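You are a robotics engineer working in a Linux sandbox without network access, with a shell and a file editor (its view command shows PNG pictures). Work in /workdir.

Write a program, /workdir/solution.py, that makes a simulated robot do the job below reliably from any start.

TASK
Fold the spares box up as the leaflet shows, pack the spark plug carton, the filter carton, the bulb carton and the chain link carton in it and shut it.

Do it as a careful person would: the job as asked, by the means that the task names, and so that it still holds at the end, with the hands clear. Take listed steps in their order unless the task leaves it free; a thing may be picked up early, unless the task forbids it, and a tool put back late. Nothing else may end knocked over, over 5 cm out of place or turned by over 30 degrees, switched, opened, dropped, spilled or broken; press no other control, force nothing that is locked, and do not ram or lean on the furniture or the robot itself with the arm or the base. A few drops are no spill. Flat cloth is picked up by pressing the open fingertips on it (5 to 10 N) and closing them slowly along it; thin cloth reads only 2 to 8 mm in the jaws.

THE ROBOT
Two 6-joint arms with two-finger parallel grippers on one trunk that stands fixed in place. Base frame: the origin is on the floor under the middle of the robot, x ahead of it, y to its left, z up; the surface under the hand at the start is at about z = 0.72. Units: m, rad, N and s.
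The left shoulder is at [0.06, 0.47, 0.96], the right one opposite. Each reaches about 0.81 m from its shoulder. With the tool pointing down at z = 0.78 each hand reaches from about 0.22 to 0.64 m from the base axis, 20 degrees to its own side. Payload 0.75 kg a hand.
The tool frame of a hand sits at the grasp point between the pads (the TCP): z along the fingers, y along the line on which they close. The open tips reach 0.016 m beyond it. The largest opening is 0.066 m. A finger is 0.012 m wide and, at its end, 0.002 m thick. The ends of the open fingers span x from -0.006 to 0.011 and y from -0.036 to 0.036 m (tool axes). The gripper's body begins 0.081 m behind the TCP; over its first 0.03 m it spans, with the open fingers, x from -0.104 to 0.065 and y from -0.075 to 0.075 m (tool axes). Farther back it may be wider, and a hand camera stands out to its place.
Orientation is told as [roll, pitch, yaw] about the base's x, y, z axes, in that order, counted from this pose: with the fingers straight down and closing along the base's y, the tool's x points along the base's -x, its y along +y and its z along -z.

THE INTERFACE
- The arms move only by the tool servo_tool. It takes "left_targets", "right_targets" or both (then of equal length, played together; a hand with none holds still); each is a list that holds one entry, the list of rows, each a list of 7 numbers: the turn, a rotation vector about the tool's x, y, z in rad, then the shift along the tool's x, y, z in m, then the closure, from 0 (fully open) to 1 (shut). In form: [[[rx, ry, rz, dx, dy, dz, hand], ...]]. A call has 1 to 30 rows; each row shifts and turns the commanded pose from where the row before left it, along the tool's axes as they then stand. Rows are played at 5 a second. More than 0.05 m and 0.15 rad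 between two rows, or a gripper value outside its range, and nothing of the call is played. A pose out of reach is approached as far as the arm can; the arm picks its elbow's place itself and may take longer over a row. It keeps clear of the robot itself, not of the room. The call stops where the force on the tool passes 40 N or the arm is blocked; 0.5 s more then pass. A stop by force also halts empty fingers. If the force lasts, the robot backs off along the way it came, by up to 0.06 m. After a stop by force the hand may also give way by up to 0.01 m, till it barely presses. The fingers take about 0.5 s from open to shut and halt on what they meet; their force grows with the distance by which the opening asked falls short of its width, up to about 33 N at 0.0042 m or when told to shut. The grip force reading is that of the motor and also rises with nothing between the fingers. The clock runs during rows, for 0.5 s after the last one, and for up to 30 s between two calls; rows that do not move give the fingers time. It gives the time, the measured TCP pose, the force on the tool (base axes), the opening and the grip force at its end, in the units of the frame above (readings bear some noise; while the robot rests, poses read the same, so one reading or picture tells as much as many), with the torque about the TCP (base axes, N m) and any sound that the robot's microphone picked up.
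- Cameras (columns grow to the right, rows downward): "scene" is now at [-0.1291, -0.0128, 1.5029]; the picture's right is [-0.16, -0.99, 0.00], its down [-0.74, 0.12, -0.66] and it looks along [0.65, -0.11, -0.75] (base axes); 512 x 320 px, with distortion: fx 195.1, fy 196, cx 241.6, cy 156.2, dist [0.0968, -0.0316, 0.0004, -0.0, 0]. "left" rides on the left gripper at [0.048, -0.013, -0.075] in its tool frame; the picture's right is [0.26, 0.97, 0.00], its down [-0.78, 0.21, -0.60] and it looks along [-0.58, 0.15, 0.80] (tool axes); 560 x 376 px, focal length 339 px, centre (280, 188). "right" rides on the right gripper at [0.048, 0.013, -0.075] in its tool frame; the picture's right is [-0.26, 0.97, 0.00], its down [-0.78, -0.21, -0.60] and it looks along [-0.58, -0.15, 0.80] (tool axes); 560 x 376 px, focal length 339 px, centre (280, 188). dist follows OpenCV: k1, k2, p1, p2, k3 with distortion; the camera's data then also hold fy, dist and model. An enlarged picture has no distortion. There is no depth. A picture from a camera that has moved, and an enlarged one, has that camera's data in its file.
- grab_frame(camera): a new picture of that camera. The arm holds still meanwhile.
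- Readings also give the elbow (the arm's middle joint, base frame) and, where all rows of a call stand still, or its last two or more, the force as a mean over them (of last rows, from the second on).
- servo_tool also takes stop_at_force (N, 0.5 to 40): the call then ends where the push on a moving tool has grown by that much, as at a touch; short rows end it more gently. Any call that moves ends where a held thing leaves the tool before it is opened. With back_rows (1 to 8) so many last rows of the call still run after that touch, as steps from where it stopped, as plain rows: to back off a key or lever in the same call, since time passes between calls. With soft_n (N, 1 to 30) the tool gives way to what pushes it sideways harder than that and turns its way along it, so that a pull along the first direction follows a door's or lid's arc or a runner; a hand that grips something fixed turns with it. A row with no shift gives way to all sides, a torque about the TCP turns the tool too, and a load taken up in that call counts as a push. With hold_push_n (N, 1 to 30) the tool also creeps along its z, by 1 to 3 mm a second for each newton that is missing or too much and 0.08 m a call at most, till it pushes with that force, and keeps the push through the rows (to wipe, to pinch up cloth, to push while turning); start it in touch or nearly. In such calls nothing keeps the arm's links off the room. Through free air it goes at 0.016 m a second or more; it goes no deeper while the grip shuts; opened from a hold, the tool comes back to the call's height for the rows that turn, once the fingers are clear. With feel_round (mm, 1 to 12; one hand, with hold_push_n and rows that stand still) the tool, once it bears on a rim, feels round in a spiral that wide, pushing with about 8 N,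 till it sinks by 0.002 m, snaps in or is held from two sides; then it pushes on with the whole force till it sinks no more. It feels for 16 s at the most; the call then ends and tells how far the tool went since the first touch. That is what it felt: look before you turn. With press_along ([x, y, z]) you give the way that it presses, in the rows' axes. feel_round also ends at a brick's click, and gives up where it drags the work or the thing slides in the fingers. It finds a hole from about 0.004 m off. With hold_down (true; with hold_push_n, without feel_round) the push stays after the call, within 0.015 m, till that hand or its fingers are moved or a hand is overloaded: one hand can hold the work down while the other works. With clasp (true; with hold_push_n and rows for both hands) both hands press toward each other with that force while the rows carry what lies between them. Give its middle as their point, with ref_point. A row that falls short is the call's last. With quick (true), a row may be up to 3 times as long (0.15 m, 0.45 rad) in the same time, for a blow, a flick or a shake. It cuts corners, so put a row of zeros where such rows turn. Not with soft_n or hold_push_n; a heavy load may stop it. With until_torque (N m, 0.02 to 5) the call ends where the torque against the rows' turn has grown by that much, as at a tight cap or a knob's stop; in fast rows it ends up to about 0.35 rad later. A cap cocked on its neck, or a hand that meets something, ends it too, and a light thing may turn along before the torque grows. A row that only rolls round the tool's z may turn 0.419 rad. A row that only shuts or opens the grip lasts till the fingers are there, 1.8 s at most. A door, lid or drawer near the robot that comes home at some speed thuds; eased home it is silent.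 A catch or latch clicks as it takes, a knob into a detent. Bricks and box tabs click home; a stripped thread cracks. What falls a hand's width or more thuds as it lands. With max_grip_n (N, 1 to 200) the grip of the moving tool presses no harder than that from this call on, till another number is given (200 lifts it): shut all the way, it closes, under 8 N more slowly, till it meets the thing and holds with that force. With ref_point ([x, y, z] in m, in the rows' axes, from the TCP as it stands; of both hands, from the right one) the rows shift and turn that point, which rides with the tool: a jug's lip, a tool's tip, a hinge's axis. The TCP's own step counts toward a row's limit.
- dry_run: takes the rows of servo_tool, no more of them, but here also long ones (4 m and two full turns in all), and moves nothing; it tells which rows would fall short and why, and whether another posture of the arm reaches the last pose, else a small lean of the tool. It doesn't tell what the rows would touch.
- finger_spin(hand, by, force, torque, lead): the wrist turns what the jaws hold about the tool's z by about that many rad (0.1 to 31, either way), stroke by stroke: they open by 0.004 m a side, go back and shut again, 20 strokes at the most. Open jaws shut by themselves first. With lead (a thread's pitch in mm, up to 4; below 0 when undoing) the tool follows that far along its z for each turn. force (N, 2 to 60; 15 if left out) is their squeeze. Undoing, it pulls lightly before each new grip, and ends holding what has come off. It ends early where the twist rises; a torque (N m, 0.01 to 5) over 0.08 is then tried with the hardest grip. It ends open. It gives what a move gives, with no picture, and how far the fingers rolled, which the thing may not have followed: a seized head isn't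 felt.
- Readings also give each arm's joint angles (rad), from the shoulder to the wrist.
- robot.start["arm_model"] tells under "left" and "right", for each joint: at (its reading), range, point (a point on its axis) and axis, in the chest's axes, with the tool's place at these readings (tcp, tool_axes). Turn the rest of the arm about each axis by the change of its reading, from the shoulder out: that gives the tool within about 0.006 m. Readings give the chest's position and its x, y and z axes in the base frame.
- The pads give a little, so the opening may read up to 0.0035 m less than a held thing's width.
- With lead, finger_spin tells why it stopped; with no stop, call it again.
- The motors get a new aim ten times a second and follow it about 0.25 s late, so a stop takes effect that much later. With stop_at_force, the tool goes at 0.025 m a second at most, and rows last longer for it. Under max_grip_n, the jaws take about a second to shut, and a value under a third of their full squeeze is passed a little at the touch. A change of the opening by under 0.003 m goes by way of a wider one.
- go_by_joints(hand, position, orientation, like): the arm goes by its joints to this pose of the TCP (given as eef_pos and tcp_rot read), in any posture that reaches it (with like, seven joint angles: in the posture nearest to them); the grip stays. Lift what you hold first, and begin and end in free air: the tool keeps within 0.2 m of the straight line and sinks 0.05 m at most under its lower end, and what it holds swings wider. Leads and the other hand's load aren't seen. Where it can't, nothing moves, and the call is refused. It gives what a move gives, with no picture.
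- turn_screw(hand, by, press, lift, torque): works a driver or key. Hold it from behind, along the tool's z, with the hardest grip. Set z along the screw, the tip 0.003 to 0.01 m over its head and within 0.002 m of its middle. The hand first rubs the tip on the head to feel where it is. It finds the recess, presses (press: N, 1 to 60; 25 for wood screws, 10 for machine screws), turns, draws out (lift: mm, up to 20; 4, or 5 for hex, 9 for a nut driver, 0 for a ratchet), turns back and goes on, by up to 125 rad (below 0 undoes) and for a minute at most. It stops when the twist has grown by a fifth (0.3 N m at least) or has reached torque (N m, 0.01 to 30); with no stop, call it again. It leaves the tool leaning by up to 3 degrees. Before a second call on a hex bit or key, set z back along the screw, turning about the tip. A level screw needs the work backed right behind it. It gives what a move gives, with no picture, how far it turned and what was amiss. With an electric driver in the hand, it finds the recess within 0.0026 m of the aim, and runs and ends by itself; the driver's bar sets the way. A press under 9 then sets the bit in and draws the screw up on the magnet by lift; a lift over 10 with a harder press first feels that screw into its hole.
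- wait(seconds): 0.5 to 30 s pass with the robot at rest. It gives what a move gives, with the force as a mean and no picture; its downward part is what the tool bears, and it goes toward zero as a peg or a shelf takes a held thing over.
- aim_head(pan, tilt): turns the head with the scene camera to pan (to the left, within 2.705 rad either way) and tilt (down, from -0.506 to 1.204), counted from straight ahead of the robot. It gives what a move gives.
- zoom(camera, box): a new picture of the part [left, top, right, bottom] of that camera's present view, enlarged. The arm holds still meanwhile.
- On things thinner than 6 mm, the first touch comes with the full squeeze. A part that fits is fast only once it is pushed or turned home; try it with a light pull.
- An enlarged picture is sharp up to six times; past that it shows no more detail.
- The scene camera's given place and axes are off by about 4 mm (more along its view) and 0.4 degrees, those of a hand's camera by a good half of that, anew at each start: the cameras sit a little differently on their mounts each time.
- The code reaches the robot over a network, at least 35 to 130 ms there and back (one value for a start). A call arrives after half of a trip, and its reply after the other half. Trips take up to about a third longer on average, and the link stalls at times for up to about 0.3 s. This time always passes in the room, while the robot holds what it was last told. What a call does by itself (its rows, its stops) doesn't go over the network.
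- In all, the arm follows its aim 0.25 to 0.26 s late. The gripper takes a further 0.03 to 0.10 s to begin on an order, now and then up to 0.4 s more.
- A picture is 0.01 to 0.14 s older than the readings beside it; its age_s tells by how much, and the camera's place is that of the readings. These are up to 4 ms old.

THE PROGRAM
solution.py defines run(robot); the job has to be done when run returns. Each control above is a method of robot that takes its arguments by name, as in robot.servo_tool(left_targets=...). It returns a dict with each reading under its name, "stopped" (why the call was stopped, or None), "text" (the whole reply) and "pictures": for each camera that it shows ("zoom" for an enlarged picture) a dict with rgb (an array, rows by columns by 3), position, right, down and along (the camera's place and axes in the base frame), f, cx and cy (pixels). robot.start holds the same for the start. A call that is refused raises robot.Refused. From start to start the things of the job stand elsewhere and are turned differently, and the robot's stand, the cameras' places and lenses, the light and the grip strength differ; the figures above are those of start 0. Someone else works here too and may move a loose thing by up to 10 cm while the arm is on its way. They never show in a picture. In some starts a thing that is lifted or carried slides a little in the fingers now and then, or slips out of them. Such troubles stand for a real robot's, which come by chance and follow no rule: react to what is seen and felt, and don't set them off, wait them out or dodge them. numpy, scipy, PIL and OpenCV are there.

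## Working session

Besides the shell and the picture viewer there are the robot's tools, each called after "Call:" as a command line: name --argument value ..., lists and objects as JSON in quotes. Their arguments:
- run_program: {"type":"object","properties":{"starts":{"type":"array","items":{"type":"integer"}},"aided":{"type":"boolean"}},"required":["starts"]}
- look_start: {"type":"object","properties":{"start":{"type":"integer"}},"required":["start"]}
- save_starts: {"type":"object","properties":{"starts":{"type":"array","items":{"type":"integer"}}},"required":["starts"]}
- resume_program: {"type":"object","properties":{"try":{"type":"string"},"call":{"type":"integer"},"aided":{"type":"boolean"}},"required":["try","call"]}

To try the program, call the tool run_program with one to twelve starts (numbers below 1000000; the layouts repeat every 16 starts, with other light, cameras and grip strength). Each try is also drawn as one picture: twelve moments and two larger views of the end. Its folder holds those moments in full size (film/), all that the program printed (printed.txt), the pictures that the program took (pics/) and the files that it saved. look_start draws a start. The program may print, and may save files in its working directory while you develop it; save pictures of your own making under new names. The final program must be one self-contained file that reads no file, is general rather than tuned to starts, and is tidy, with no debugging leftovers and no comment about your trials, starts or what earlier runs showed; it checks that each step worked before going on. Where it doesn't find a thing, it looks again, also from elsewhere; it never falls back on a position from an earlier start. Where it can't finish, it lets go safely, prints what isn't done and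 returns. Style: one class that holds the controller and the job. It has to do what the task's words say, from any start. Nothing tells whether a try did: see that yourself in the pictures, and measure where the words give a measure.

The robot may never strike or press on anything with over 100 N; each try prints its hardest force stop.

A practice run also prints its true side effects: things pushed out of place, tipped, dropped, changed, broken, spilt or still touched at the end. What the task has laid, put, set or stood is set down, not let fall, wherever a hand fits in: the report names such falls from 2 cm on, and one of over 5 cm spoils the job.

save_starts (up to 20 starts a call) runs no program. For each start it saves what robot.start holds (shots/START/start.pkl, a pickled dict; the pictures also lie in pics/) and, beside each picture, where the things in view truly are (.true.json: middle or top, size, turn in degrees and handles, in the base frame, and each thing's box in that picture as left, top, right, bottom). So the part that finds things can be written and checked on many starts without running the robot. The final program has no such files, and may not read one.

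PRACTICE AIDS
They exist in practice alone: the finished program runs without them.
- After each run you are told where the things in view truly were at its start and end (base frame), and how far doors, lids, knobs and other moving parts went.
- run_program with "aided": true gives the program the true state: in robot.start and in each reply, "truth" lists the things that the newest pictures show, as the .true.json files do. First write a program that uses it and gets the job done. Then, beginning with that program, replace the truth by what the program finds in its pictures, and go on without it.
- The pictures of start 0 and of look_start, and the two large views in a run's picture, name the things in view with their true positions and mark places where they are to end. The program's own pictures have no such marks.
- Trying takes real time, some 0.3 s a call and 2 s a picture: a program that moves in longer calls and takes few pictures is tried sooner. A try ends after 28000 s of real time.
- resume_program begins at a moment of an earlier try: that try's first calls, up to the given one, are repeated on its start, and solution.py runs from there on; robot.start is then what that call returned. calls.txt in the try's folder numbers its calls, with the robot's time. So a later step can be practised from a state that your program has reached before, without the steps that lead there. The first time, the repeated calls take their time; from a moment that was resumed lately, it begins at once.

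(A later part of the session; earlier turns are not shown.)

```bash
cd /workdir && wc -l src/*.py && cat src/a_geom.py
```

```text
   436 src/a_geom.py
   137 src/b_motion.py
   351 src/c_vision.py
   256 src/common.py
   121 src/d_plan.py
   111 src/dev.py
   153 src/e_moves.py
     3 src/exp.py
   224 src/f_job.py
   135 src/g_pack.py
    62 src/kin.py
  1557 src/lib.py
     1 src/state.py
  3547 total
"""Fold the spares box, pack the four cartons in it and shut it.

Lengths are in mm, forces in N. Joint angles are in rad, all other angles in degrees.
The box frame lies on the bench under the middle of the box's floor: y runs toward the lid.
"""
import re
import time
from collections import Counter, namedtuple
from contextlib import suppress
from functools import partial
from itertools import product

import cv2
import numpy as np
from scipy.ndimage import gaussian_filter
from scipy.spatial import cKDTree
from scipy.spatial.transform import Rotation

P = dict(floor=0.05, noise=8, base=0.3, iso=1.0, pre=0.7, coarse=3.0, fine=1.0, pull=0.1, area=0.025)
ARMS = ('left', 'right')
BENCH_Z = 720.0
BENCH = np.array([1030.0, 400])
LEAFLET = np.array([420.0, 193, 265])
CARD = 2.8
CARD_COLOUR = np.array([1, 0.83, 0.59])
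OPEN = 66.0
ONE_CARD, DOUBLE_WALL = (1, 10), (6, 13)  # what the jaws read when they hold these
GOOD_FIT = 400  # about so many marks on the box's edges must match for a look to count
BITE = 21  # how far the jaws reach over a flap's edge
SETTING = 10  # seconds for which a crease is held

# For each carton: its size, its range of hues, and its place in the box.
CARTONS = {'filter': ((60, 32, 22), (203, 235), (-46, 2)),
           'spark plug': ((85, 24, 22), (36, 70), (49, 8)),
           'bulb': ((45, 28, 20), (-10, 14), (3, 33)),
           'chain link': ((40, 30, 18), (95, 148), (3, -17))}

SHOULDER = {'left': np.array([60.0, 470, 960]), 'right': np.array([60.0, -470, 960])}
UPPER_ARM, UPPER_ARM_SKEW, FOREARM, HAND = 305.85, 0.19595, 300.0, 199.7
HOME = {'left': np.array([330.0, 400, 1000]), 'right': np.array([330.0, -580, 1020])}
TIP = np.array([2.5, 0, 16])
SIGHT = {'left': np.array([-0.46, 0.13, 0.88]), 'right': np.array([-0.46, -0.13, 0.88])}
LIMITS = np.array([[-3.05, -1.81, 0.25, -3.05, -1.83, -3.05], [3.05, 1.22, 3.1, 3.05, 2.19, 3.05]])
EASY = np.array([[-3.0, -1.8, 0.45, -2.2, 0.27, -3.0], [3.0, 1.2, 2.9, 2.2, 2.1, 3.0]])
DEAD_BAND = np.array([3.1, 10.6, 6.8, 1.0, 2.0, 5.9]) / 1000
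STIFFNESS = np.array([70, 440, 380, 60, 60, 20]) * 1000.0

BODY = np.array([[(-300, -1, 785), (165, 600, 833)], [(-100, 390, 800), (140, 550, 1010)]])

Goal = namedtuple('Goal', 'pose opening wrench', defaults=(OPEN, np.zeros(6)))
Stroke = namedtuple('Stroke', 'goals speed rest hold width arm retreat', defaults=(100, 0, 0, None, 'right', None))
View = namedtuple('View', 'camera rgb f centre joints place')
Carton = namedtuple('Carton', 'frame size')
Task = namedtuple('Task', 'name ways outcome focus rests lifts_lid', defaults=([], False))
Panel = namedtuple('Panel', 'parent hinge outward outline')


def sin(degrees):
    return np.sin(np.radians(degrees))


def cos(degrees):
    return np.cos(np.radians(degrees))


def bearing(v):
    return np.degrees(np.arctan2(v[1], v[0]))


def unit(v):
    v = np.asarray(v, float)
    return v / np.linalg.norm(v, axis=-1, keepdims=True)


def turn(vector):
    """Rotation matrix of a rotation vector in rad."""
    return cv2.Rodrigues(np.asarray(vector, float))[0]


def turn_y(angle):
    return turn([0, angle, 0])


def turn_z(angle):
    return turn([0, 0, angle])


def about(axis, degrees):
    return turn(unit(axis) * np.radians(degrees))


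def pose(position, axes):
    result = np.eye(4)
    result[:3, :3], result[:3, 3] = axes, position
    return result


def carry(frames, points):
    """Points carried by a frame, or by each of a row of frames."""
    origins = frames[:3, 3] if frames.ndim == 2 else frames[:, None, :3, 3]
    return np.asarray(points, float) @ np.swapaxes(frames[..., :3, :3], -1, -2) + origins


def seen_from(frame, points):
    return (points - frame[:3, 3]) @ frame[:3, :3]


def standing(places):
    """The frames of things that stand on the bench at x, y, yaw."""
    places = np.asarray(places, float)
    frames = np.zeros(places.shape[:-1] + (4, 4)) + pose([0, 0, BENCH_Z], np.eye(3))
    frames[..., 0, 0] = frames[..., 1, 1] = cos(places[..., 2])
    frames[..., 0, 1], frames[..., 1, 0] = -sin(places[..., 2]), sin(places[..., 2])
    frames[..., :2, 3] = places[..., :2]
    return frames


def grid(*ranges):
    return np.stack(np.meshgrid(*ranges, indexing='ij'), -1).reshape(-1, len(ranges)).astype(float)


def corners(size):
    return size * grid([-0.5, 0.5], [-0.5, 0.5], [0, 1])


def shifted(x, y, z):
    return pose([x, y, z], np.eye(3))


def search(score, guess, spans, count, rounds=3):
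    """The best values within `spans` of a guess and their score, by ever finer grids."""
    spans = np.array(spans, float)
    for _ in range(rounds):
        trials = guess + spans * grid(*[np.linspace(-1, 1, 2 * n + 1) for n in np.broadcast_to(count, len(spans))])
        scores = np.concatenate([score(part) for part in np.array_split(trials, 1 + len(trials) // 2000)])
        guess, spans, count = trials[scores.argmax()], spans * 1.3 / count, 4
    return guess, scores.max()


def step_between(a, b):
    """Rotation vector and shift, in the axes of pose a, that lead to pose b."""
    step = np.linalg.inv(a) @ b
    return Rotation.from_matrix(step[:3, :3]).as_rotvec(), step[:3, 3]


def hand_axes(closing, toward=0.0, lean=0.0):
    """Axes of a hand whose y has the bearing `closing`, then leant toward a bearing."""
    upright = about([0, 0, 1], closing - 90) @ np.diag([-1.0, 1, -1])
    return about([-sin(toward), cos(toward), 0], lean) @ upright


def arm_chain(arm, q):
    """A point on and the axis of each joint, and the pose of the point between the fingertips."""
    waist = turn_z(q[0])
    elbow = SHOULDER[arm] + (waist @ turn_y(q[1] + UPPER_ARM_SKEW))[:, 2] * UPPER_ARM
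    forearm = waist @ turn_y(q[1] + q[2]) @ turn_z(q[3])
    wrist = elbow + forearm[:, 2] * FOREARM
    hand = forearm @ turn_y(q[4]) @ turn_z(q[5])
    points = np.array([SHOULDER[arm], SHOULDER[arm], elbow, wrist, wrist, wrist])
    axes = np.array([waist[:, 2], waist[:, 1], waist[:, 1], forearm[:, 2], forearm[:, 1], hand[:, 2]])
    return points, axes, pose(wrist + hand @ (TIP + [0, 0, HAND]), hand)


def tip_pose(arm, q):
    return arm_chain(arm, q)[2]


def tcp_pose(arm, q):
    return tip_pose(arm, q) @ pose(-TIP, np.eye(3))


def jacobian(arm, q):
    points, axes, tip = arm_chain(arm, q)
    return np.vstack([np.cross(axes, tip[:3, 3] - points).T, axes.T])


def sag(arm, q):
    """How far the arm's own weight pulls each joint from its command."""
    points, axes, tip = arm_chain(arm, q)
    hand = tip[:3, :3] @ [-17, 0, 100]
    forearm = hand + 2.26 * (points[3] - points[2])
    levers = np.array([hand, forearm + 2.81 * (points[2] - points[1]), forearm, hand, hand, hand])
    return (axes * np.cross(levers, [0, 0, -1])).sum(1) * [0, 1.6, 1.6, 16, 5.9, 0] / 1e5


def solve_arm(arm, tips):
    """Joint angles for fingertip poses. Out of reach, the elbow comes out beyond its limit."""
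    axes = tips[..., :3, :3]
    wrist = tips[..., :3, 3] - axes @ (TIP + [0, 0, HAND]) - SHOULDER[arm]
    bend = np.arccos(np.clip(((wrist ** 2).sum(-1) - UPPER_ARM ** 2 - FOREARM ** 2) / (2 * UPPER_ARM * FOREARM), -1, 1))
    waist = np.arctan2(wrist[..., 1], wrist[..., 0])
    pitch = (np.arctan2(np.hypot(wrist[..., 0], wrist[..., 1]), wrist[..., 2]) + bend
             - np.arctan2(FOREARM * np.sin(bend), UPPER_ARM + FOREARM * np.cos(bend)))
    cos_waist, sin_waist, cos_pitch, sin_pitch = (f(a)[..., None] for a in (waist, pitch) for f in (np.cos, np.sin))
    out = cos_waist * axes[..., 0, :] + sin_waist * axes[..., 1, :]
    x = cos_pitch * out - sin_pitch * axes[..., 2, :]
    y = cos_waist * axes[..., 1, :] - sin_waist * axes[..., 0, :]
    z = sin_pitch * out + cos_pitch * axes[..., 2, :]
    return np.stack([waist, pitch - bend - UPPER_ARM_SKEW, bend + UPPER_ARM_SKEW, np.arctan2(y[..., 2], x[..., 2]),
                     np.arccos(np.clip(z[..., 2], -1, 1)), np.arctan2(z[..., 1], -z[..., 0])], -1)


def hand_points():
    """Points on the hand's surface, from between the fingertips, and how each moves with the opening."""
    def taper(first, last, count):
        return [(x, y, z) for z, x0, x1, y0, y1 in np.linspace(first, last, count)
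                for x in np.linspace(x0, x1, 2 + int((x1 - x0) / 30)) for y in np.linspace(y0, y1, 2 + int((y1 - y0) / 30))]

    finger = np.array(taper((0, -5, 5, 0, 2), (-53, -24, 16, 0, 24), 7) + taper((-68, -29, 24, 0, 26), (-89, -26, 22, 0, 26), 2))
    body = (taper((-89, -24, 18, -75, 75), (-119, -24, 18, -75, 75), 3) + taper((-88, 20, 62, -25, 25), (-115, 20, 62, -25, 25), 2)
            + taper((-113, -114, -30, -25, 25), (-152, -110, -30, -25, 25), 3)
            + taper((-135, -30, 25, -32, 32), (-230, -24, 25, -30, 30), 5))
    points = np.vstack([finger, finger * [1, -1, 1], body])
    return points, np.outer(np.repeat([0.5, -0.5, 0], [len(finger), len(finger), len(body)]), [0, 1, 0])


HAND_POINTS, HAND_SPREAD = hand_points()


def hand_cloud(goal):
    return carry(goal.pose, HAND_POINTS + goal.opening * HAND_SPREAD)


def block_gap(points, low, high):
    """Distance of points from a block; below zero inside it."""
    beyond = np.maximum(low - points, points - high)
    return np.linalg.norm(np.maximum(beyond, 0), axis=-1) + np.minimum(beyond.max(-1), 0)


def body_gap(points):
    """Least distance of points from the robot's plate and shoulders."""
    mirrored = np.stack([points[..., 0], np.abs(points[..., 1]), points[..., 2]], -1)
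    return np.min([block_gap(mirrored, low, high).min(-1) for low, high in BODY], 0)


def box_panels():
    """The blank's panels; each outline begins and ends on the panel's hinge."""
    def across(half):
        return half + [(-x, y) for x, y in reversed(half)]

    slot = [(29.5, -67.4), (29.5, -63.4), (65.5, -63.4), (65.5, -67.4)]
    table = {
        'floor': (None, (0, 1), across([(86.6, -71.6), (86.6, 71.6)])),
        'front': ('floor', (0, -1), across([(87.6, -71.6), (87.6, -119.6)])),
        'rim': ('front', (0, -1), across([(83.6, -119.6), (83.6, -126.5)])),
        'inner': ('rim', (0, -1), across([(83.7, -126.5), (80.7, -172.7), (64, -172.7), (63.5, -175.7),
                                          (31.5, -175.7), (31, -172.7)])),
        'back': ('floor', (0, 1), across([(86.5, 71.6), (86.5, 119.6)])),
        'lid': ('back', (0, 1), across([(82.3, 119.6), (82.3, 252.5)])),
        'tuck': ('lid', (0, 1), across([(76.7, 252.5), (65.7, 291.2)]))}
    for s in (1, -1):
        halves = {
            'side': ('floor', (s, 0), [(86.6, -68.4), (134.2, -68.4), (134.2, 68.4), (86.6, 68.4)]),
            'front ear': (('side', s), (0, -1), [(89.3, -68.4), (89.3, -128.6), (122.3, -128.6),
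                                                 (132.3, -109), (132.3, -68.4)]),
            'back ear': (('side', s), (0, 1), [(89.3, 68.4), (89.3, 123), (122.2, 123), (132.3, 103.2),
                                               (132.3, 68.4)]),
            'wing': ('lid', (s, 0), [(82.3, 125), (91, 127), (98.7, 132.4), (107.3, 142.5), (121.7, 168.3),
                                     (121.7, 229.9), (82.3, 244.7)])}
        for name, (parent, outward, outline) in halves.items():
            table[name, s] = (parent, outward, [(s * x, y) for x, y in outline])
    panels = {}
    for name, (parent, outward, outline) in table.items():
        outline = np.array([(x, y, CARD / 2) for x, y in outline])
        panels[name] = Panel(parent, outline[0], np.array([*outward, 0.0]), outline)
    return panels, [np.array([(s * x, y, CARD / 2) for x, y in slot]) for s in (1, -1)]


PANELS, SLOTS = box_panels()
NAMES = list(PANELS)
EARS = {'front ear': -1, 'back ear': 1}
FLOOR_RESTS = [(x, y, 0) for x in (-60, 60) for y in (-55, 55)]
LID_RESTS = [(-70, 240, 0), (70, 240, 0)]
OVER_LID = [(s * x, y, 90) for x, y in ((122, 168), (122, 230), (66, 291)) for s in (1, -1)]

# Layout of the estimate: the box's x, y and yaw, its hinges, the joints' offsets, the cameras' mounts.
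PLACE = slice(0, 3)
HINGE = {name: 2 + k for k, name in enumerate(NAMES) if k}
OFFSETS = {'left': slice(17, 23), 'right': slice(23, 29)}
MOUNT = {'left': slice(29, 35), 'right': slice(35, 41), 'scene': slice(41, 47)}
ESTIMATE_SIZE = 47

# The folds that are measured, and which of them are sought together. The narrow rim goes with the inner wall.
FOLDS = {name: np.eye(ESTIMATE_SIZE)[index] for name, index in HINGE.items()}
FOLDS['inner'] = (FOLDS.pop('rim') + FOLDS['inner']) / 2
FOLD_GROUPS = [('front', 'inner'), ('back', 'lid')] + [(name,) for name in list(FOLDS)[4:]]
SHUT_FRONT = {'front': 90, 'rim': 80, 'inner': 100, **{(name, s): 89 for name in ('side', 'front ear') for s in (1, -1)}}


def folded(estimate, angles):
    result = estimate.copy()
    result[[HINGE[name] for name in angles]] = list(angles.values())
    return result


def box_frame(estimate):
    return standing(estimate[PLACE])


def hinged(name, angle):
    """The frame that folds a panel about its hinge."""
    panel = PANELS[name]
    fold = about([panel.outward[1], -panel.outward[0], 0], angle)
    return pose(panel.hinge - fold @ panel.hinge, fold)


def crease(name, along=0.0):
    """A frame on a panel's hinge in the flat blank, with x pointing outward."""
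    panel = PANELS[name]
    across = np.abs(panel.outward)
    return pose(panel.hinge * across + across[[1, 0, 2]] * along + [0, 0, CARD / 2],
                about([0, 0, 1], bearing(panel.outward)))


def panel_frames(estimate):
    """For each panel, the frame that carries it from the flat blank to where it is."""
    frames = {'floor': box_frame(estimate)}
    for name, index in HINGE.items():
        frames[name] = frames[PANELS[name].parent] @ hinged(name, estimate[index])
    return np.array(list(frames.values()))


def within(outline, points):
    """Which points lie, seen along z, inside an outline."""
    a, b = outline[:, None, :2], np.roll(outline, 1, 0)[:, None, :2]
    x, y = points[:, 0], points[:, 1]
    spans = (a[..., 1] > y) != (b[..., 1] > y)
    share = (y - a[..., 1]) / np.where(spans, b[..., 1] - a[..., 1], 1)
    return (spans & (x < a[..., 0] + share * (b[..., 0] - a[..., 0]))).sum(0) % 2 == 1


def edge_marks():
    """Points along the panels' edges: owner, place, outward normal, and the panel beyond (-1: none)."""
    marks = []
    loops = [(k, panel.outline) for k, panel in enumerate(PANELS.values())] + [(0, slot) for slot in SLOTS]
    for number, (owner, outline) in enumerate(loops):
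        hole = number >= len(PANELS)
        for a, b in zip(outline, np.roll(outline, 1, 0)):
            length = np.linalg.norm(b - a)
            normal = np.cross(unit(b - a), [0, 0, 1])
            if within(outline, np.array([(a + b) / 2 + 0.3 * normal]))[0] != hole:
                normal = -normal
            for along in np.linspace(3, length - 3, int(length / 4.5)) if length > 9 else []:
                point = a + along * unit(b - a)
                beyond = [k for k, panel in enumerate(PANELS.values())
                          if not hole and within(panel.outline, np.array([point + 0.5 * normal]))[0]]
                marks.append((owner, point, normal, beyond[0] if beyond else -1))
    return [np.array(column) for column in zip(*marks)]


MARK_OWNER, MARK_POINT, MARK_NORMAL, MARK_BEYOND = edge_marks()


def touch(point, axes, opening, finger=0.0, press=0.0):
    """A goal with the jaws' middle (finger 0) or one fingertip (1, -1) at a point, pressing down."""
    lever, force = finger * opening / 2 * axes[:, 1], np.array([0, 0, -press])
    return Goal(pose(point - lever, axes), opening, np.r_[force, np.cross(lever, force)])


def astride(frame, point, lean, opening, finger=0.0, press=0.0):
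    """A goal that closes across a crease, at (outward, up) from it, leaning inward; finger 1 is the outer one."""
    return touch(carry(frame, [point[0], 0, point[1]]), frame[:3, :3] @ hand_axes(0, 180, lean), opening, finger, press)


def arc(angle, radius, skin=0.0):
    """The point (outward, up) on a flap folded by an angle, `skin` toward its outer face."""
    return np.array([radius * cos(angle) + skin * sin(angle), radius * sin(angle) - skin * cos(angle)])


def flap(name, back):
    """The frame at the middle of a flap's crease, with the back wall raised by an angle, and the flap's length."""
    along, length = {'side': (0, 47.6), 'wing': (199, 39.4), 'tuck': (0, 38.7)}[name if name == 'tuck' else name[0]]
    return hinged('back', back) @ crease(name, along), length


def holding(name, back, fold, opening=0, out=0, press=0):
    """A goal with the jaws over the free edge of a flap that is folded by an angle."""
    frame, length = flap(name, back)
    return astride(frame, arc(fold, length - BITE + out), fold - 90, opening, 0, press)


def leaving(name, back, fold):
    """Goals that bring a held flap to where the box rests on its floor, and let go of it."""
    return [holding(name, back, fold, opening, out) for opening, out in ((0, 0), (30, 0), (30, 0), (30, 75))]


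def placed(frame, goals, flip=0):
    """Goals carried by a frame, with the hand turned half round if flipped."""
    half_turn = pose([0, 0, 0], turn_z(np.pi * flip))
    return [Goal(frame @ goal.pose @ half_turn, goal.opening, (goal.wrench.reshape(2, 3) @ frame[:3, :3].T).ravel())
            for goal in goals]


def by_arm(strokes):
    return {arm: [goal for stroke in strokes if stroke.arm == arm for goal in stroke.goals]
            for arm in ARMS if any(stroke.arm == arm for stroke in strokes)}


def sprung(angle):
    """Where a crease comes to rest after it has been held at an angle."""
    return 0.62 * angle - 4.3


def camera_pose(view, estimate):
    mount = estimate[MOUNT[view.camera]]
    error = pose(mount[3:], turn(mount[:3]))
    if view.camera == 'scene':
        return view.place @ error
    return tcp_pose(view.camera, view.joints[view.camera] + estimate[OFFSETS[view.camera]]) @ view.place @ error


def project(view, camera, points):
    local = (points - camera[:3, 3]) @ camera[:3, :3]
    return view.centre + view.f * local[..., :2] / np.maximum(local[..., 2:], 1.0)


def sample(image, pixels):
    """Colours at a 2D array of pixel places; NaN outside the picture."""
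    pixels = pixels.astype(np.float32)
    return cv2.remap(image, pixels[..., 0], pixels[..., 1], cv2.INTER_LINEAR,
                     borderMode=cv2.BORDER_CONSTANT, borderValue=(np.nan,) * 4)


def largest_patch(mask):
    count, labels, stats, _ = cv2.connectedComponentsWithStats(mask.astype(np.uint8))
    return labels == 1 + stats[1:, cv2.CC_STAT_AREA].argmax() if count > 1 else mask > 0


def on_panels(frames, owners, points):
    return np.einsum('nij,nj->ni', frames[owners, :3, :3], points) + frames[owners, :3, 3]


class Trouble(Exception):
    """A step could not be done."""
```

```bash
cd /workdir && cat src/e_moves.py
```

```text
    # ---- Hand work on the box, as strokes in the box's frame ----

    @staticmethod
    def pry_side(side, span):
        """Push a flat back ear's edge with one fingertip, set the other in the slit beside it, and roll it up with its side."""
        at = partial(astride, crease(('side', side), 86))
        caught = -43 / 34
        return [Stroke([at((57, 110), -7, span, 1), at((57, 14), -7, span, 1)], 150),
                Stroke([at((57, -1), -7, span, 1), at((43, -1.2), -6.5, span, 1, 2)], 40),
                Stroke([at((36, -1.2), -2, span, 1, 5), at((35 - span, 0), -0.5, span, -1, 18)], 10, rest=1),
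                Stroke([at((-7, 0), 0, 34, caught, 18)], 150, rest=3, width=(39.3, 52)),
                Stroke([at((-7, 0.4), 20, 34, caught, 16), at((-7, 1.4), 55, 34, caught, 10)], 50),
                Stroke([at((-7, 2.4), 53, 60, -1), at((-11, 30), 45, OPEN, -1), at((-11, 100), 0, OPEN, -1)])]

    @staticmethod
    def bend_flap(name, angle, top, back):
        """Grip a side, a wing or the tuck by its free edge and fold it to `top`, from where it springs back."""
        frame, length = flap(name, back)
        angle, grip = (0, 40) if angle < 15 else (angle, max(angle, 50))

        def under(fold, opening, out=0, gap=0, up=0):
            return astride(frame, arc(fold, length) + arc(grip, out - BITE, CARD / 2 + gap) + (0, up), grip - 90, opening, 1)

        come = [under(angle, 38, 36, 8, 80), under(angle, 38, 36, 8), under(angle, 36, 12, 8), under(angle, 32, 2, 4)]
        shut = [under(fold, BITE * np.tan(np.radians(grip - fold)) + slack) for fold, slack in ((angle, 8), ((angle + grip) / 2, 3))]
        bend = [holding(name, 0, fold, press=5) for fold in np.linspace(grip + 8, top, 7)]
        unbend = [holding(name, 0, fold) for fold in np.linspace(top, sprung(top), 4)[1:]]
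        return [Stroke(come), Stroke(shut + [holding(name, back, grip)], 45, rest=3, width=ONE_CARD),
                Stroke(bend, 60, hold=SETTING, width=ONE_CARD), Stroke(unbend + leaving(name, back, sprung(top)), 75)]

    @staticmethod
    def flatten_wing(name, back, press):
        """With one fingertip pinning the lid, lay a standing wing down with the other: it then rests leaning inward."""
        at = partial(astride, flap(name, 0)[0])

        def pushing(fold, radius, force=press):
            reach = arc(fold, radius, CARD / 2) - (-46, 1.8)
            return at((-46, 1.4), bearing(reach), np.linalg.norm(reach), -1, force)

        come = [at(point, 6, OPEN, -1) for point in ((-36, 120), (-36, 10 + 127 * sin(back)), (-46, 4 + 127 * sin(back)), (-46, 2))]
        push = [pushing(100, 32), pushing(125, 32), pushing(150, 30), pushing(168, 28)]
        return [Stroke(come), Stroke([at((-46, 1.4), 6, OPEN, -1, press - 6)], rest=1),
                Stroke(push, 50, rest=2, hold=SETTING),
                Stroke([pushing(140, 28, 26), pushing(100, 28, 18), at((-46, 2), 15, OPEN, -1), holding(name, 0, 95, 40)]),
                Stroke([holding(name, 0, 95)] * 3 + leaving(name, back, 95))]

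    @staticmethod
    def fold_ear(side, end):
        """With one fingertip pinning the floor, sweep an ear in with the other and pinch it there."""
        outward, inward, top = np.array([0.0, end, 0]), np.array([-side, 0.0, 0]), 146

        def along(fold):
            return sin(fold) * inward + cos(fold) * outward

        def at(fold, opening, height, press=0, tilt=4, lean=0):
            pin = [side * 86.6, end * 68.4, height] + 44 * along(top) - 1.5 * along(top - 90)
            slant = -tilt * along(fold - 90) - lean * along(fold)
            return touch(pin, hand_axes(bearing(along(fold - 90)), bearing(slant), np.linalg.norm(slant)), opening, -1, press)

        sweep = ((60, 66, 4, 20), (80, 60, 4, 14), (100, 48, 5, 8), (120, 34, 5, 0), (136, 20, 4, 0), (top + 3, 4, 2, 0))
        return [Stroke([at(44, OPEN, 110, lean=20), at(44, OPEN, 14, lean=20)], 150),
                Stroke([at(44, OPEN, 3.5, lean=20), at(44, OPEN, 3.5, 24, lean=20)], 50),
                Stroke([at(fold, opening, 2 + lean / 14, 24, tilt, lean) for fold, opening, tilt, lean in sweep],
                       80, rest=1, hold=SETTING),
                Stroke([at(top - 8, 24, 2, 14), at(top - 20, 46, 2, 14), at(top - 36, OPEN, 2, 12),
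                        at(top - 36, OPEN, 4), at(top - 36, OPEN, 110)])]

    @staticmethod
    def tip_tray(come, grip, width, wall, top, press):
        """Crease a wall by tipping the tray over it while it lies on the bench."""
        def tipped(angles, force):
            return [Goal(hinged(wall, -angle) @ grip.pose, 0, np.array([0, 0, -force, 0, 0, 0])) for angle in angles]

        angles = np.linspace(0, top, int(top / 10) + 2)
        return [Stroke(come, 150), Stroke([come[-1]._replace(opening=0)], rest=3, width=width),
                Stroke(tipped(angles, press), 80, hold=SETTING), Stroke(tipped(angles[::-1], press / 2), 80),
                Stroke(come[-1:] + come[::-1], 150)]

    def crease_front(self, side, wall, ear):
        hinge, along = np.array([side * (86.6 + 28 * cos(wall)), 68.4, 0]), np.array([-side * sin(ear), cos(ear), 0])
        come = [touch(hinge + 38 * along + [0, 0, height], hand_axes(bearing(along) + 90), 40) for height in (110, 23)]
        return self.tip_tray(come, touch(hinge + [-38 * side, 0, 23], hand_axes(-90 * side), 0), ONE_CARD, 'front', 90, 5)

    def crease_back(self, top, press):
        come = [astride(crease('front'), (-3.5, height), 0, 40) for height in (110, 22)]
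        return self.tip_tray(come, come[-1], DOUBLE_WALL, 'back', top, press)

    @staticmethod
    def roll_front(front, curl):
        """Roll the inner wall over the ears, hand it from one fingertip to the other and pinch it home."""
        at, now = partial(astride, crease('front')), (front, curl / 2, curl / 2)
        grip = np.clip(16 - curl / 5, 3, 14)

        def holding(folds, opening, radius=grip, shift=(0, 0), press=0):
            a, b, c = np.cumsum(folds)
            return at(arc(a, 48) + arc(b, 6.9) + arc(c, radius) + shift, min(c - 90, 66), opening, 0, press)

        steps = (((70, 5, 5), 3), ((87, 10, 10), 6), ((89, 14, 13), 14), ((90, 28, 20), 14)) if curl < 25 else [((80, 40, 8), 7)]
        roll = [holding(folds, 0, shift=(-press / 2, 0), press=press) for folds, press in (*steps, ((90, 56, 10), 14))]
        push = [at((-14 - grip, 52), lean, opening, 1, 12) for lean, opening in
                ((66, 26), (52, 60 - grip), (15, 60 - grip), (-25, 58 - grip))]
        swap = ([at((-14 - grip, 52), lean, 26 - grip, 1, 12) for lean in (-25, -25, 15)]
                + [at((-34, 42), lean, opening, -1, 9) for lean, opening in ((30, 30 - grip), (24, 64))])
        down = [at(point, lean, opening, -1, press) for point, lean, opening, press in
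                (((-29, 35), 12, 64, 9), ((-25, 24), 2, 64, 7), ((-25, 24), 2, 64, 7), ((-25, 22), 6, 37, 5),
                 ((-26, 4), 10, 35, 5), ((-26, 4), 10, 35, 5))]
        return [Stroke([holding(now, 44, 62, (0, 30)), holding(now, 44, 54), holding(now, 44)]),
                Stroke([holding(now, 0)], rest=3, width=ONE_CARD),
                Stroke(roll, 55), Stroke(push, 55), Stroke(swap, 55),
                Stroke(down + [at((-7, 7), 10, 0, 0, 3)], 55, rest=4, width=(6, 24)),
                Stroke([at((-6, 7), 0, 0), at((-5, 6), 12, 0, 0, 5), at((-5, 6), 12, 0, 0, 5)] * 3, 55, rest=2),
                Stroke([at((-6, 14), 0, 20), at((-20, 16), 0, OPEN), at((-20, 110), 0, OPEN)], 150)]

    @staticmethod
    def press_tabs(press):
        come = [touch(np.array([0, -65, height]), hand_axes(0), OPEN) for height in (110, 60, 52)]
        return [Stroke(come), Stroke([touch(np.array([0, -65, 50]), hand_axes(0), OPEN, 0, press)], rest=2), Stroke(come[::-1])]

    @staticmethod
    def shut_lid(slope, tuck):
        """The right hand sweeps the lid up and backs the back wall; the left pinches the tuck in and presses."""
        front, back = partial(astride, crease('front')), partial(astride, crease('back'))
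        slide = 6  # the sweep pushes the box so far forward, against the left hand

        def on_lid(lid, point, lean, *rest):
            frame = shifted(0, -slide, 0) @ hinged('back', 89.5) @ hinged('lid', lid) @ crease('tuck')
            return astride(frame, point, lean - 89 - lid, *rest)

        def pinching(lid, fold, lean, opening=None, clear=0):
            point = arc(fold, 26, CARD / 2)
            return on_lid(lid, point + (clear, 0), lean, opening or (point[1] + CARD / 2) / sin(lean + 91 - lid), -1)

        def pressing(lid, lean, opening, press=0):
            return on_lid(lid, (-26, -CARD / 2), lean, opening, 1, press)

        def sweeping(radius, angle):
            return back(arc(angle, radius), -55, OPEN, -1)

        come = [sweeping(260, slope - 4), sweeping(165, slope - 7)]
        sweep = [sweeping(165, slope), sweeping(160, 60), sweeping(150, 80), sweeping(125, 86), sweeping(92, 95)]
        near = [pinching(lid, tuck, 22, 54, 6) for lid in (42, 53)]
        left = partial(Stroke, speed=60, rest=1, arm='left')
        return [left([front(point, -45, 0) for point in ((25, 110), (25, 25), (5, 25))], speed=100),
                Stroke(come), Stroke(sweep, 80),
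                Stroke([back((1 - slide, 35), -45, OPEN, 1)], 60, retreat=(come + sweep)[::-1]),
                left([front((30, 30), -45, 0), front((30, 150), -30, 0)] + near),
                left([pinching(57, 76, 22, 46, 1), pinching(60, 96, 22, 40), pinching(62, 119, 22)], retreat=near[::-1]),
                left([pinching(71, 119, 27), pinching(79, 116, 34)], retreat=near[::-1]),
                left([pressing(80, 20, 44), pressing(80, 15, 60), pressing(89.5, 15, 60, 4)], hold=SETTING,
                     retreat=[pressing(55, 15, 60)]),
                Stroke([back((30, 60), -45, OPEN, 1), back((60, 150), -45, OPEN, 1)], 150),
                left([pressing(85, 15, 60), pressing(55, 15, 60)])]
```

```bash
cd /workdir && cat src/b_motion.py src/d_plan.py
```

```text
class BoxPacker:
    """Controls both arms and does the job."""

    def __init__(self, robot):
        self.robot = robot
        self.reply = robot.start
        self.scene = self.bench = self.leaflet = self.table_from = None
        self.cartons, self.balance = {}, {}
        self.clicks = 0
        self.tries = Counter()
        self.jolted = dict.fromkeys(ARMS, False)
        self.estimate = np.zeros(ESTIMATE_SIZE)
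        self.trend = {arm: np.zeros(6) for arm in ARMS}
        self.sent, self.goal, self.aim = {}, {}, {}
        for arm in ARMS:
            self.rebase(arm, OPEN)

    # ---- Arms ----

    def read_joints(self, arm):
        mirror = -1 if arm == 'left' else 1
        return np.array(self.reply[arm + '_joint angles'])[[0, 1, 3, 4, 5, 6]] * [mirror, 1, 1, mirror, 1, mirror]

    def read_tcp(self, arm):
        axes = Rotation.from_euler('xyz', self.reply[arm + '_tcp_rot']).as_matrix() @ hand_axes(90)
        return pose(1000 * np.array(self.reply[arm + '_eef_pos']), axes)

    def joints(self, arm):
        return self.read_joints(arm) + self.estimate[OFFSETS[arm]]

    def tip(self, arm):
        return tip_pose(arm, self.joints(arm))

    def opening(self, arm):
        return 1000 * self.reply[arm + '_opening']

    def rebase(self, arm, opening):
        """Go on from the measured pose, as the robot does after a stop."""
        self.sent[arm] = tcp_pose(arm, self.read_joints(arm) - sag(arm, self.joints(arm)))
        self.aim[arm] = self.joints(arm)
        self.goal[arm] = Goal(self.tip(arm), opening, np.zeros(6))

    def swing(self, arm, tip):
        """Go to a pose in free air by joints."""
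        tcp = tip @ pose(-TIP, np.eye(3))
        angles = Rotation.from_matrix(tcp[:3, :3] @ hand_axes(90)).as_euler('xyz')
        self.reply = self.robot.go_by_joints(hand=arm, position=(tcp[:3, 3] / 1000).tolist(),
                                             orientation=angles.tolist())
        self.rebase(arm, self.goal[arm].opening)
        self.sent[arm], self.jolted[arm] = tcp, False

    def spaced(self, arm, goals, speed):
        """The goal of each row on the way through some goals."""
        rows = []
        for a, b in zip((self.goal[arm], *goals), goals):
            rotation, shift = step_between(a.pose, b.pose)
            count = max(1, np.linalg.norm(shift) / (speed / 5), np.linalg.norm(rotation) / min(0.11, speed / 500),
                        abs(b.opening - a.opening) / 25, np.linalg.norm(b.wrench[:3] - a.wrench[:3]) / 6)
            rows += [Goal(a.pose @ pose(s * shift, turn(s * rotation)), a.opening + s * (b.opening - a.opening),
                          a.wrench + s * (b.wrench - a.wrench))
                     for s in np.linspace(0, 1, int(np.ceil(count - 1e-6)) + 1)[1:]]
        return rows

    def command(self, arm, goal, q):
        """The step to send for a goal, led by what friction, sag and the wanted push take from it."""
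        give = jacobian(arm, q).T / STIFFNESS[:, None]
        change = q - self.aim[arm] + 0.1 * give @ (goal.wrench - self.goal[arm].wrench)
        self.trend[arm] = np.clip(self.trend[arm] + change / 0.002, -1, 1)
        lead = DEAD_BAND * self.trend[arm] + give @ goal.wrench - sag(arm, q)
        before, self.sent[arm] = self.sent[arm], tcp_pose(arm, q - self.estimate[OFFSETS[arm]] + lead)
        self.goal[arm], self.aim[arm] = goal, q
        return step_between(before, self.sent[arm])

    def servo(self, arm, rows):
        self.reply = self.robot.servo_tool(**{arm + '_targets': [rows]})
        self.clicks += self.reply['text'].count('click')

    def go(self, arm, *goals, speed=150.0, rest=0):
        """Run an arm through some goals; False if they are out of reach, it is stopped, or it loses its hold."""
        goals = self.spaced(arm, goals, speed) + [goals[-1]] * rest
        q = solve_arm(arm, np.array([goal.pose for goal in goals]))
        low, high = np.minimum(LIMITS[0], self.aim[arm] - 0.02), np.maximum(LIMITS[1], self.aim[arm] + 0.02)
        if ((q < low) | (q > high) | (np.abs(np.diff([self.aim[arm], *q], axis=0)) > 1)).any():
            return False
        done = 0
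        while done < len(goals):
            rows, numbers = [], []
            while done < len(goals) and len(rows) < 27:
                rotation, shift = self.command(arm, goals[done], q[done])
                parts = 1 + int(max(np.linalg.norm(rotation) / 0.148, np.linalg.norm(shift) / 49))
                closure = np.clip(1 - goals[done].opening / OPEN, 0, 1)
                rows += [np.r_[rotation / parts, shift @ turn(rotation * n / parts) / (1000 * parts), closure].tolist()
                         for n in range(parts)]
                numbers += [done] * parts
                done += 1
            self.servo(arm, rows)
            if self.reply['stopped']:
                self.rebase(arm, self.goal[arm].opening)
                self.jolted[arm] = True
                row = re.search(r'row (\d+).*left the tool', self.reply['stopped'])
                if not row or self.opening(arm) < 1:
                    return False
                done = numbers[min(int(row.group(1)), len(rows)) - 1]  # a flap has only slid off an open finger
        return True

    def travel(self, arm, goal):
        """Go through free air with the joints turning evenly, arching over whatever is in the way."""
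        first, last = self.aim[arm], solve_arm(arm, goal.pose)
        other, = set(ARMS) - {arm}
        things = cKDTree(np.vstack([carry(box_frame(self.estimate), self.box_points()), hand_cloud(self.goal[other])]))

        def route(lift, pull):
            arch = np.array([0, -lift - pull, pull, 0, 0, 0])
            count = 2 + int((np.abs(last - first) / [0.07, 0.07, 0.1, 0.1, 0.1, 0.11]).max() + (2 * lift + pull) / 0.08)
            return [goal._replace(pose=tip_pose(arm, first + s * (last - first) + np.sin(np.pi * s) * arch))
                    for s in np.linspace(0, 1, count)[1:]]

        def air(goals):
            points = np.vstack([hand_cloud(step) for step in [self.goal[arm]] + goals])
            return min(45, things.query(points)[0].min(), self.clearance(points), body_gap(points) - 10,
                       points[:, 2].min() - BENCH_Z)

        routes = [route(lift, pull) for pull in (0, 0.3) for lift in (0, 0.12, 0.25, 0.4)]
        arrived = self.go(arm, *max(routes, key=lambda goals: air(goals) - 0.2 * len(goals)), speed=240)
        if arrived and self.jolted[arm]:
            with suppress(self.robot.Refused):
                self.swing(arm, goal.pose)
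        return arrived

    def rise(self, arm, opening=None):
        """Let go of whatever the hand holds and take it up and away."""
        now = self.goal[arm].pose
        loose = Goal(shifted(0, 0, 2) @ now, opening or min(OPEN, self.opening(arm) + 20))
        self.go(arm, loose, rest=2)
        return any(self.go(arm, loose._replace(pose=shifted(0, 0, up) @ now @ shifted(0, 0, -back)), speed=90)
                   for back, up in ((20, 90), (60, 50), (90, 0), (40, 0)))

    # ---- Finding room ----

    def clearance(self, points, without=()):
        """Least distance of points from the leaflet and the cartons that lie about."""
        x, y, z = np.moveaxis(seen_from(self.leaflet, points), -1, 0)
        length, depth, height = LEAFLET * [0.5, 0.5, 1]
        gaps = [np.maximum(np.abs(x) - length, (np.abs(y) * height + (z - height) * depth) / np.hypot(depth, height))]
        for name, carton in self.cartons.items():
            if name not in without:
                gaps.append(block_gap(seen_from(carton.frame, points), carton.size * [-0.5, -0.5, -1],
                                      carton.size * [0.5, 0.5, 1]))
        return np.min(gaps, 0).min(-1)

    def footing(self, points):
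        """How far points lie, at the least, inside the edge of the bench and of the table beside it."""
        u, v, _ = np.moveaxis(seen_from(self.bench, points), -1, 0)
        bench = np.minimum(BENCH[0] / 2 - np.abs(u), BENCH[1] / 2 - np.abs(v))
        return np.maximum(bench, np.minimum(u - self.table_from, BENCH[1] / 2 - v)).min(-1)

    def ease(self, arm, goals, frames, without=()):
        """How much room an arm has left for goals carried by each frame, as they are and flipped."""
        result = []
        for flip in (0, 1):
            turned = placed(np.eye(4), goals, flip)
            q = solve_arm(arm, frames[:, None] @ np.array([goal.pose for goal in turned]))
            q[..., 5] = np.unwrap(q[..., 5])
            room = 100 * np.minimum(q - EASY[0], EASY[1] - q).min((1, 2))
            cloud = np.vstack([hand_cloud(goal) for goal in turned])
            cloud = cloud[np.unique(np.round(cloud / 16), axis=0, return_index=True)[1]] if len(frames) > 50 else cloud
            for part in np.array_split(np.flatnonzero(room > -10), 1 + (room > -10).sum() // 300):
                points = carry(frames[part], cloud)
                room[part] = np.min([room[part], body_gap(points) - 21, self.clearance(points, without) - 3], 0)
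            result.append(room)
        return np.stack(result, 1)

    def ease_of(self, strokes, places):
        """How much room there is for some strokes with the box at each of some places."""
        return np.min([self.ease(arm, goals, standing(places), self.inside()).max(1) for arm, goals in by_arm(strokes).items()], 0)

    def box_points(self):
        """Points along the edges of the box as it is folded now, in its own frame."""
        points = on_panels(panel_frames(self.estimate), MARK_OWNER[::5], MARK_POINT[::5])
        return seen_from(box_frame(self.estimate), points)

    def space(self, places):
        """How far the box would be from other things at each of some places."""
        points = carry(standing(places), self.box_points())
        return np.minimum(self.clearance(points, self.inside()), body_gap(points))

    def inside(self):
        """The names of the cartons that lie in the box."""
        return [name for name, carton in self.cartons.items()
                if (np.abs(seen_from(box_frame(self.estimate), carton.frame[:3, 3])[:2]) < (80, 62)).all()]

    def room_for(self, task, places):
        """How much room there is for the best way to do a task, with the box at each of some places."""
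        room = self.footing(carry(standing(places), FLOOR_RESTS + task.rests)) + 10
        if task.lifts_lid:
            room = np.minimum(room, body_gap(carry(standing(places), OVER_LID)) - 20)
        firm = room > 0
        if firm.any():
            room[firm] = np.minimum(room[firm], np.max([self.ease_of(way, places[firm]) for way in task.ways], 0))
        return room

    def stations(self, stages, turns):
        """Places for the box, best first, where as much as can be of the coming stages of tasks can be done."""
        here = self.estimate[PLACE]
        places = grid(np.arange(290, 620, 18), np.arange(-500, 0, 18), here[2] + turns)
        places = places[self.footing(carry(standing(places), FLOOR_RESTS)) > 0]
        places = places[self.space(places) > 18]
        done, room, open_to = np.zeros(len(places)), np.full(len(places), 22.0), np.arange(len(places))
        for stage in stages:
            rooms = np.array([self.room_for(task, places[open_to]) for task in stage])
            done[open_to] += (rooms > 7).sum(0)
            room[open_to] = np.minimum(room[open_to], np.where(rooms > 7, rooms, 99).min(0))
            open_to = open_to[(rooms > 7).all(0)]
        off_bench = np.abs(seen_from(self.bench, standing(places)[:, :3, 3])[:, 1]) - 120
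        merit = (12 * done + room - np.linalg.norm((places - here) / [50, 50, 25], axis=1)
                 - np.maximum(off_bench, 0) / 20 - np.maximum(340 - places[:, 0], 0) / 4)
        return places[done > 0][np.argsort(-merit[done > 0])]

    def holds(self):
        """The ways to take hold of the box as it is now: goals that come to it, the hold, and what the jaws read."""
        def by_wall(frame, angle, width):
            come = [astride(frame, arc(angle, 48) + (0, up), 0, 40) for up in (62, -6)] + [astride(frame, arc(angle, 22), 0, 40)]
            return come, astride(frame, (0, 19), 0, 0), width

        ways = [by_wall(crease(('side', side)), self.angle(('side', side)), ONE_CARD)
                for side in (1, -1) if self.angle(('side', side)) > 55]
        if self.front_is_shut():
            ways.append(by_wall(crease('front') @ pose([-3.5, 0, 0], np.eye(3)), 90, DOUBLE_WALL))
        for closing in () if ways else (0, 90):
            spot = partial(touch, axes=hand_axes(closing), opening=OPEN)
            ways.append(([spot(np.array([-30, -30, up])) for up in (110, 15, 2)], spot(np.array([-30, -30, 0]), press=14), None))
        return ways

    def haul(self, target):
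        """Strokes that take the box to a place without brushing anything; None if there are none."""
        here, frame = self.estimate[PLACE], box_frame(self.estimate)
        share = np.linspace(0, 1, 8 + int(abs(target[2] - here[2]) / 8))[:, None]
        for bow in (0, 70, 140):
            path = here + share * (target - here) - bow * np.sin(np.pi * share) * self.bench[:3, 0]
            space = self.space(path)
            if space.min() < min(space[0] - 2, 12):
                continue
            shifts, ways = np.linalg.inv(frame) @ standing(path), []
            for come, hold, width in self.holds():
                lifted = [placed(pose([0, 0, 2], np.eye(3)) @ shift, [hold])[0] for shift in shifts]
                ways.append([Stroke(come, 130), Stroke([hold], 50, rest=3, width=width), Stroke(lifted, 80, width=width),
                             Stroke(placed(shifts[-1], [hold, come[-1]] + come[::-1]), 130)])
            rooms = [self.ease_of(way, here[None])[0] for way in ways]
            if max(rooms) > 1:
                return ways[np.argmax(np.minimum(rooms, 25))]

    def outlooks(self, arm, point, distance, leans=(0,)):
        """Goals within easy reach from which a hand's camera sees a point between the open fingers."""
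        hands = [hand_axes(closing, toward, lean) for lean in leans for toward in range(0, 360, 60 if lean else 360)
                 for closing in range(0, 360, 20)]
        goals = [Goal(pose(point - distance * axes @ SIGHT[arm], axes)) for axes in hands]
        return [goal for goal in goals if self.ease(arm, [goal], np.eye(4)[None])[0, 0] > 15]
```

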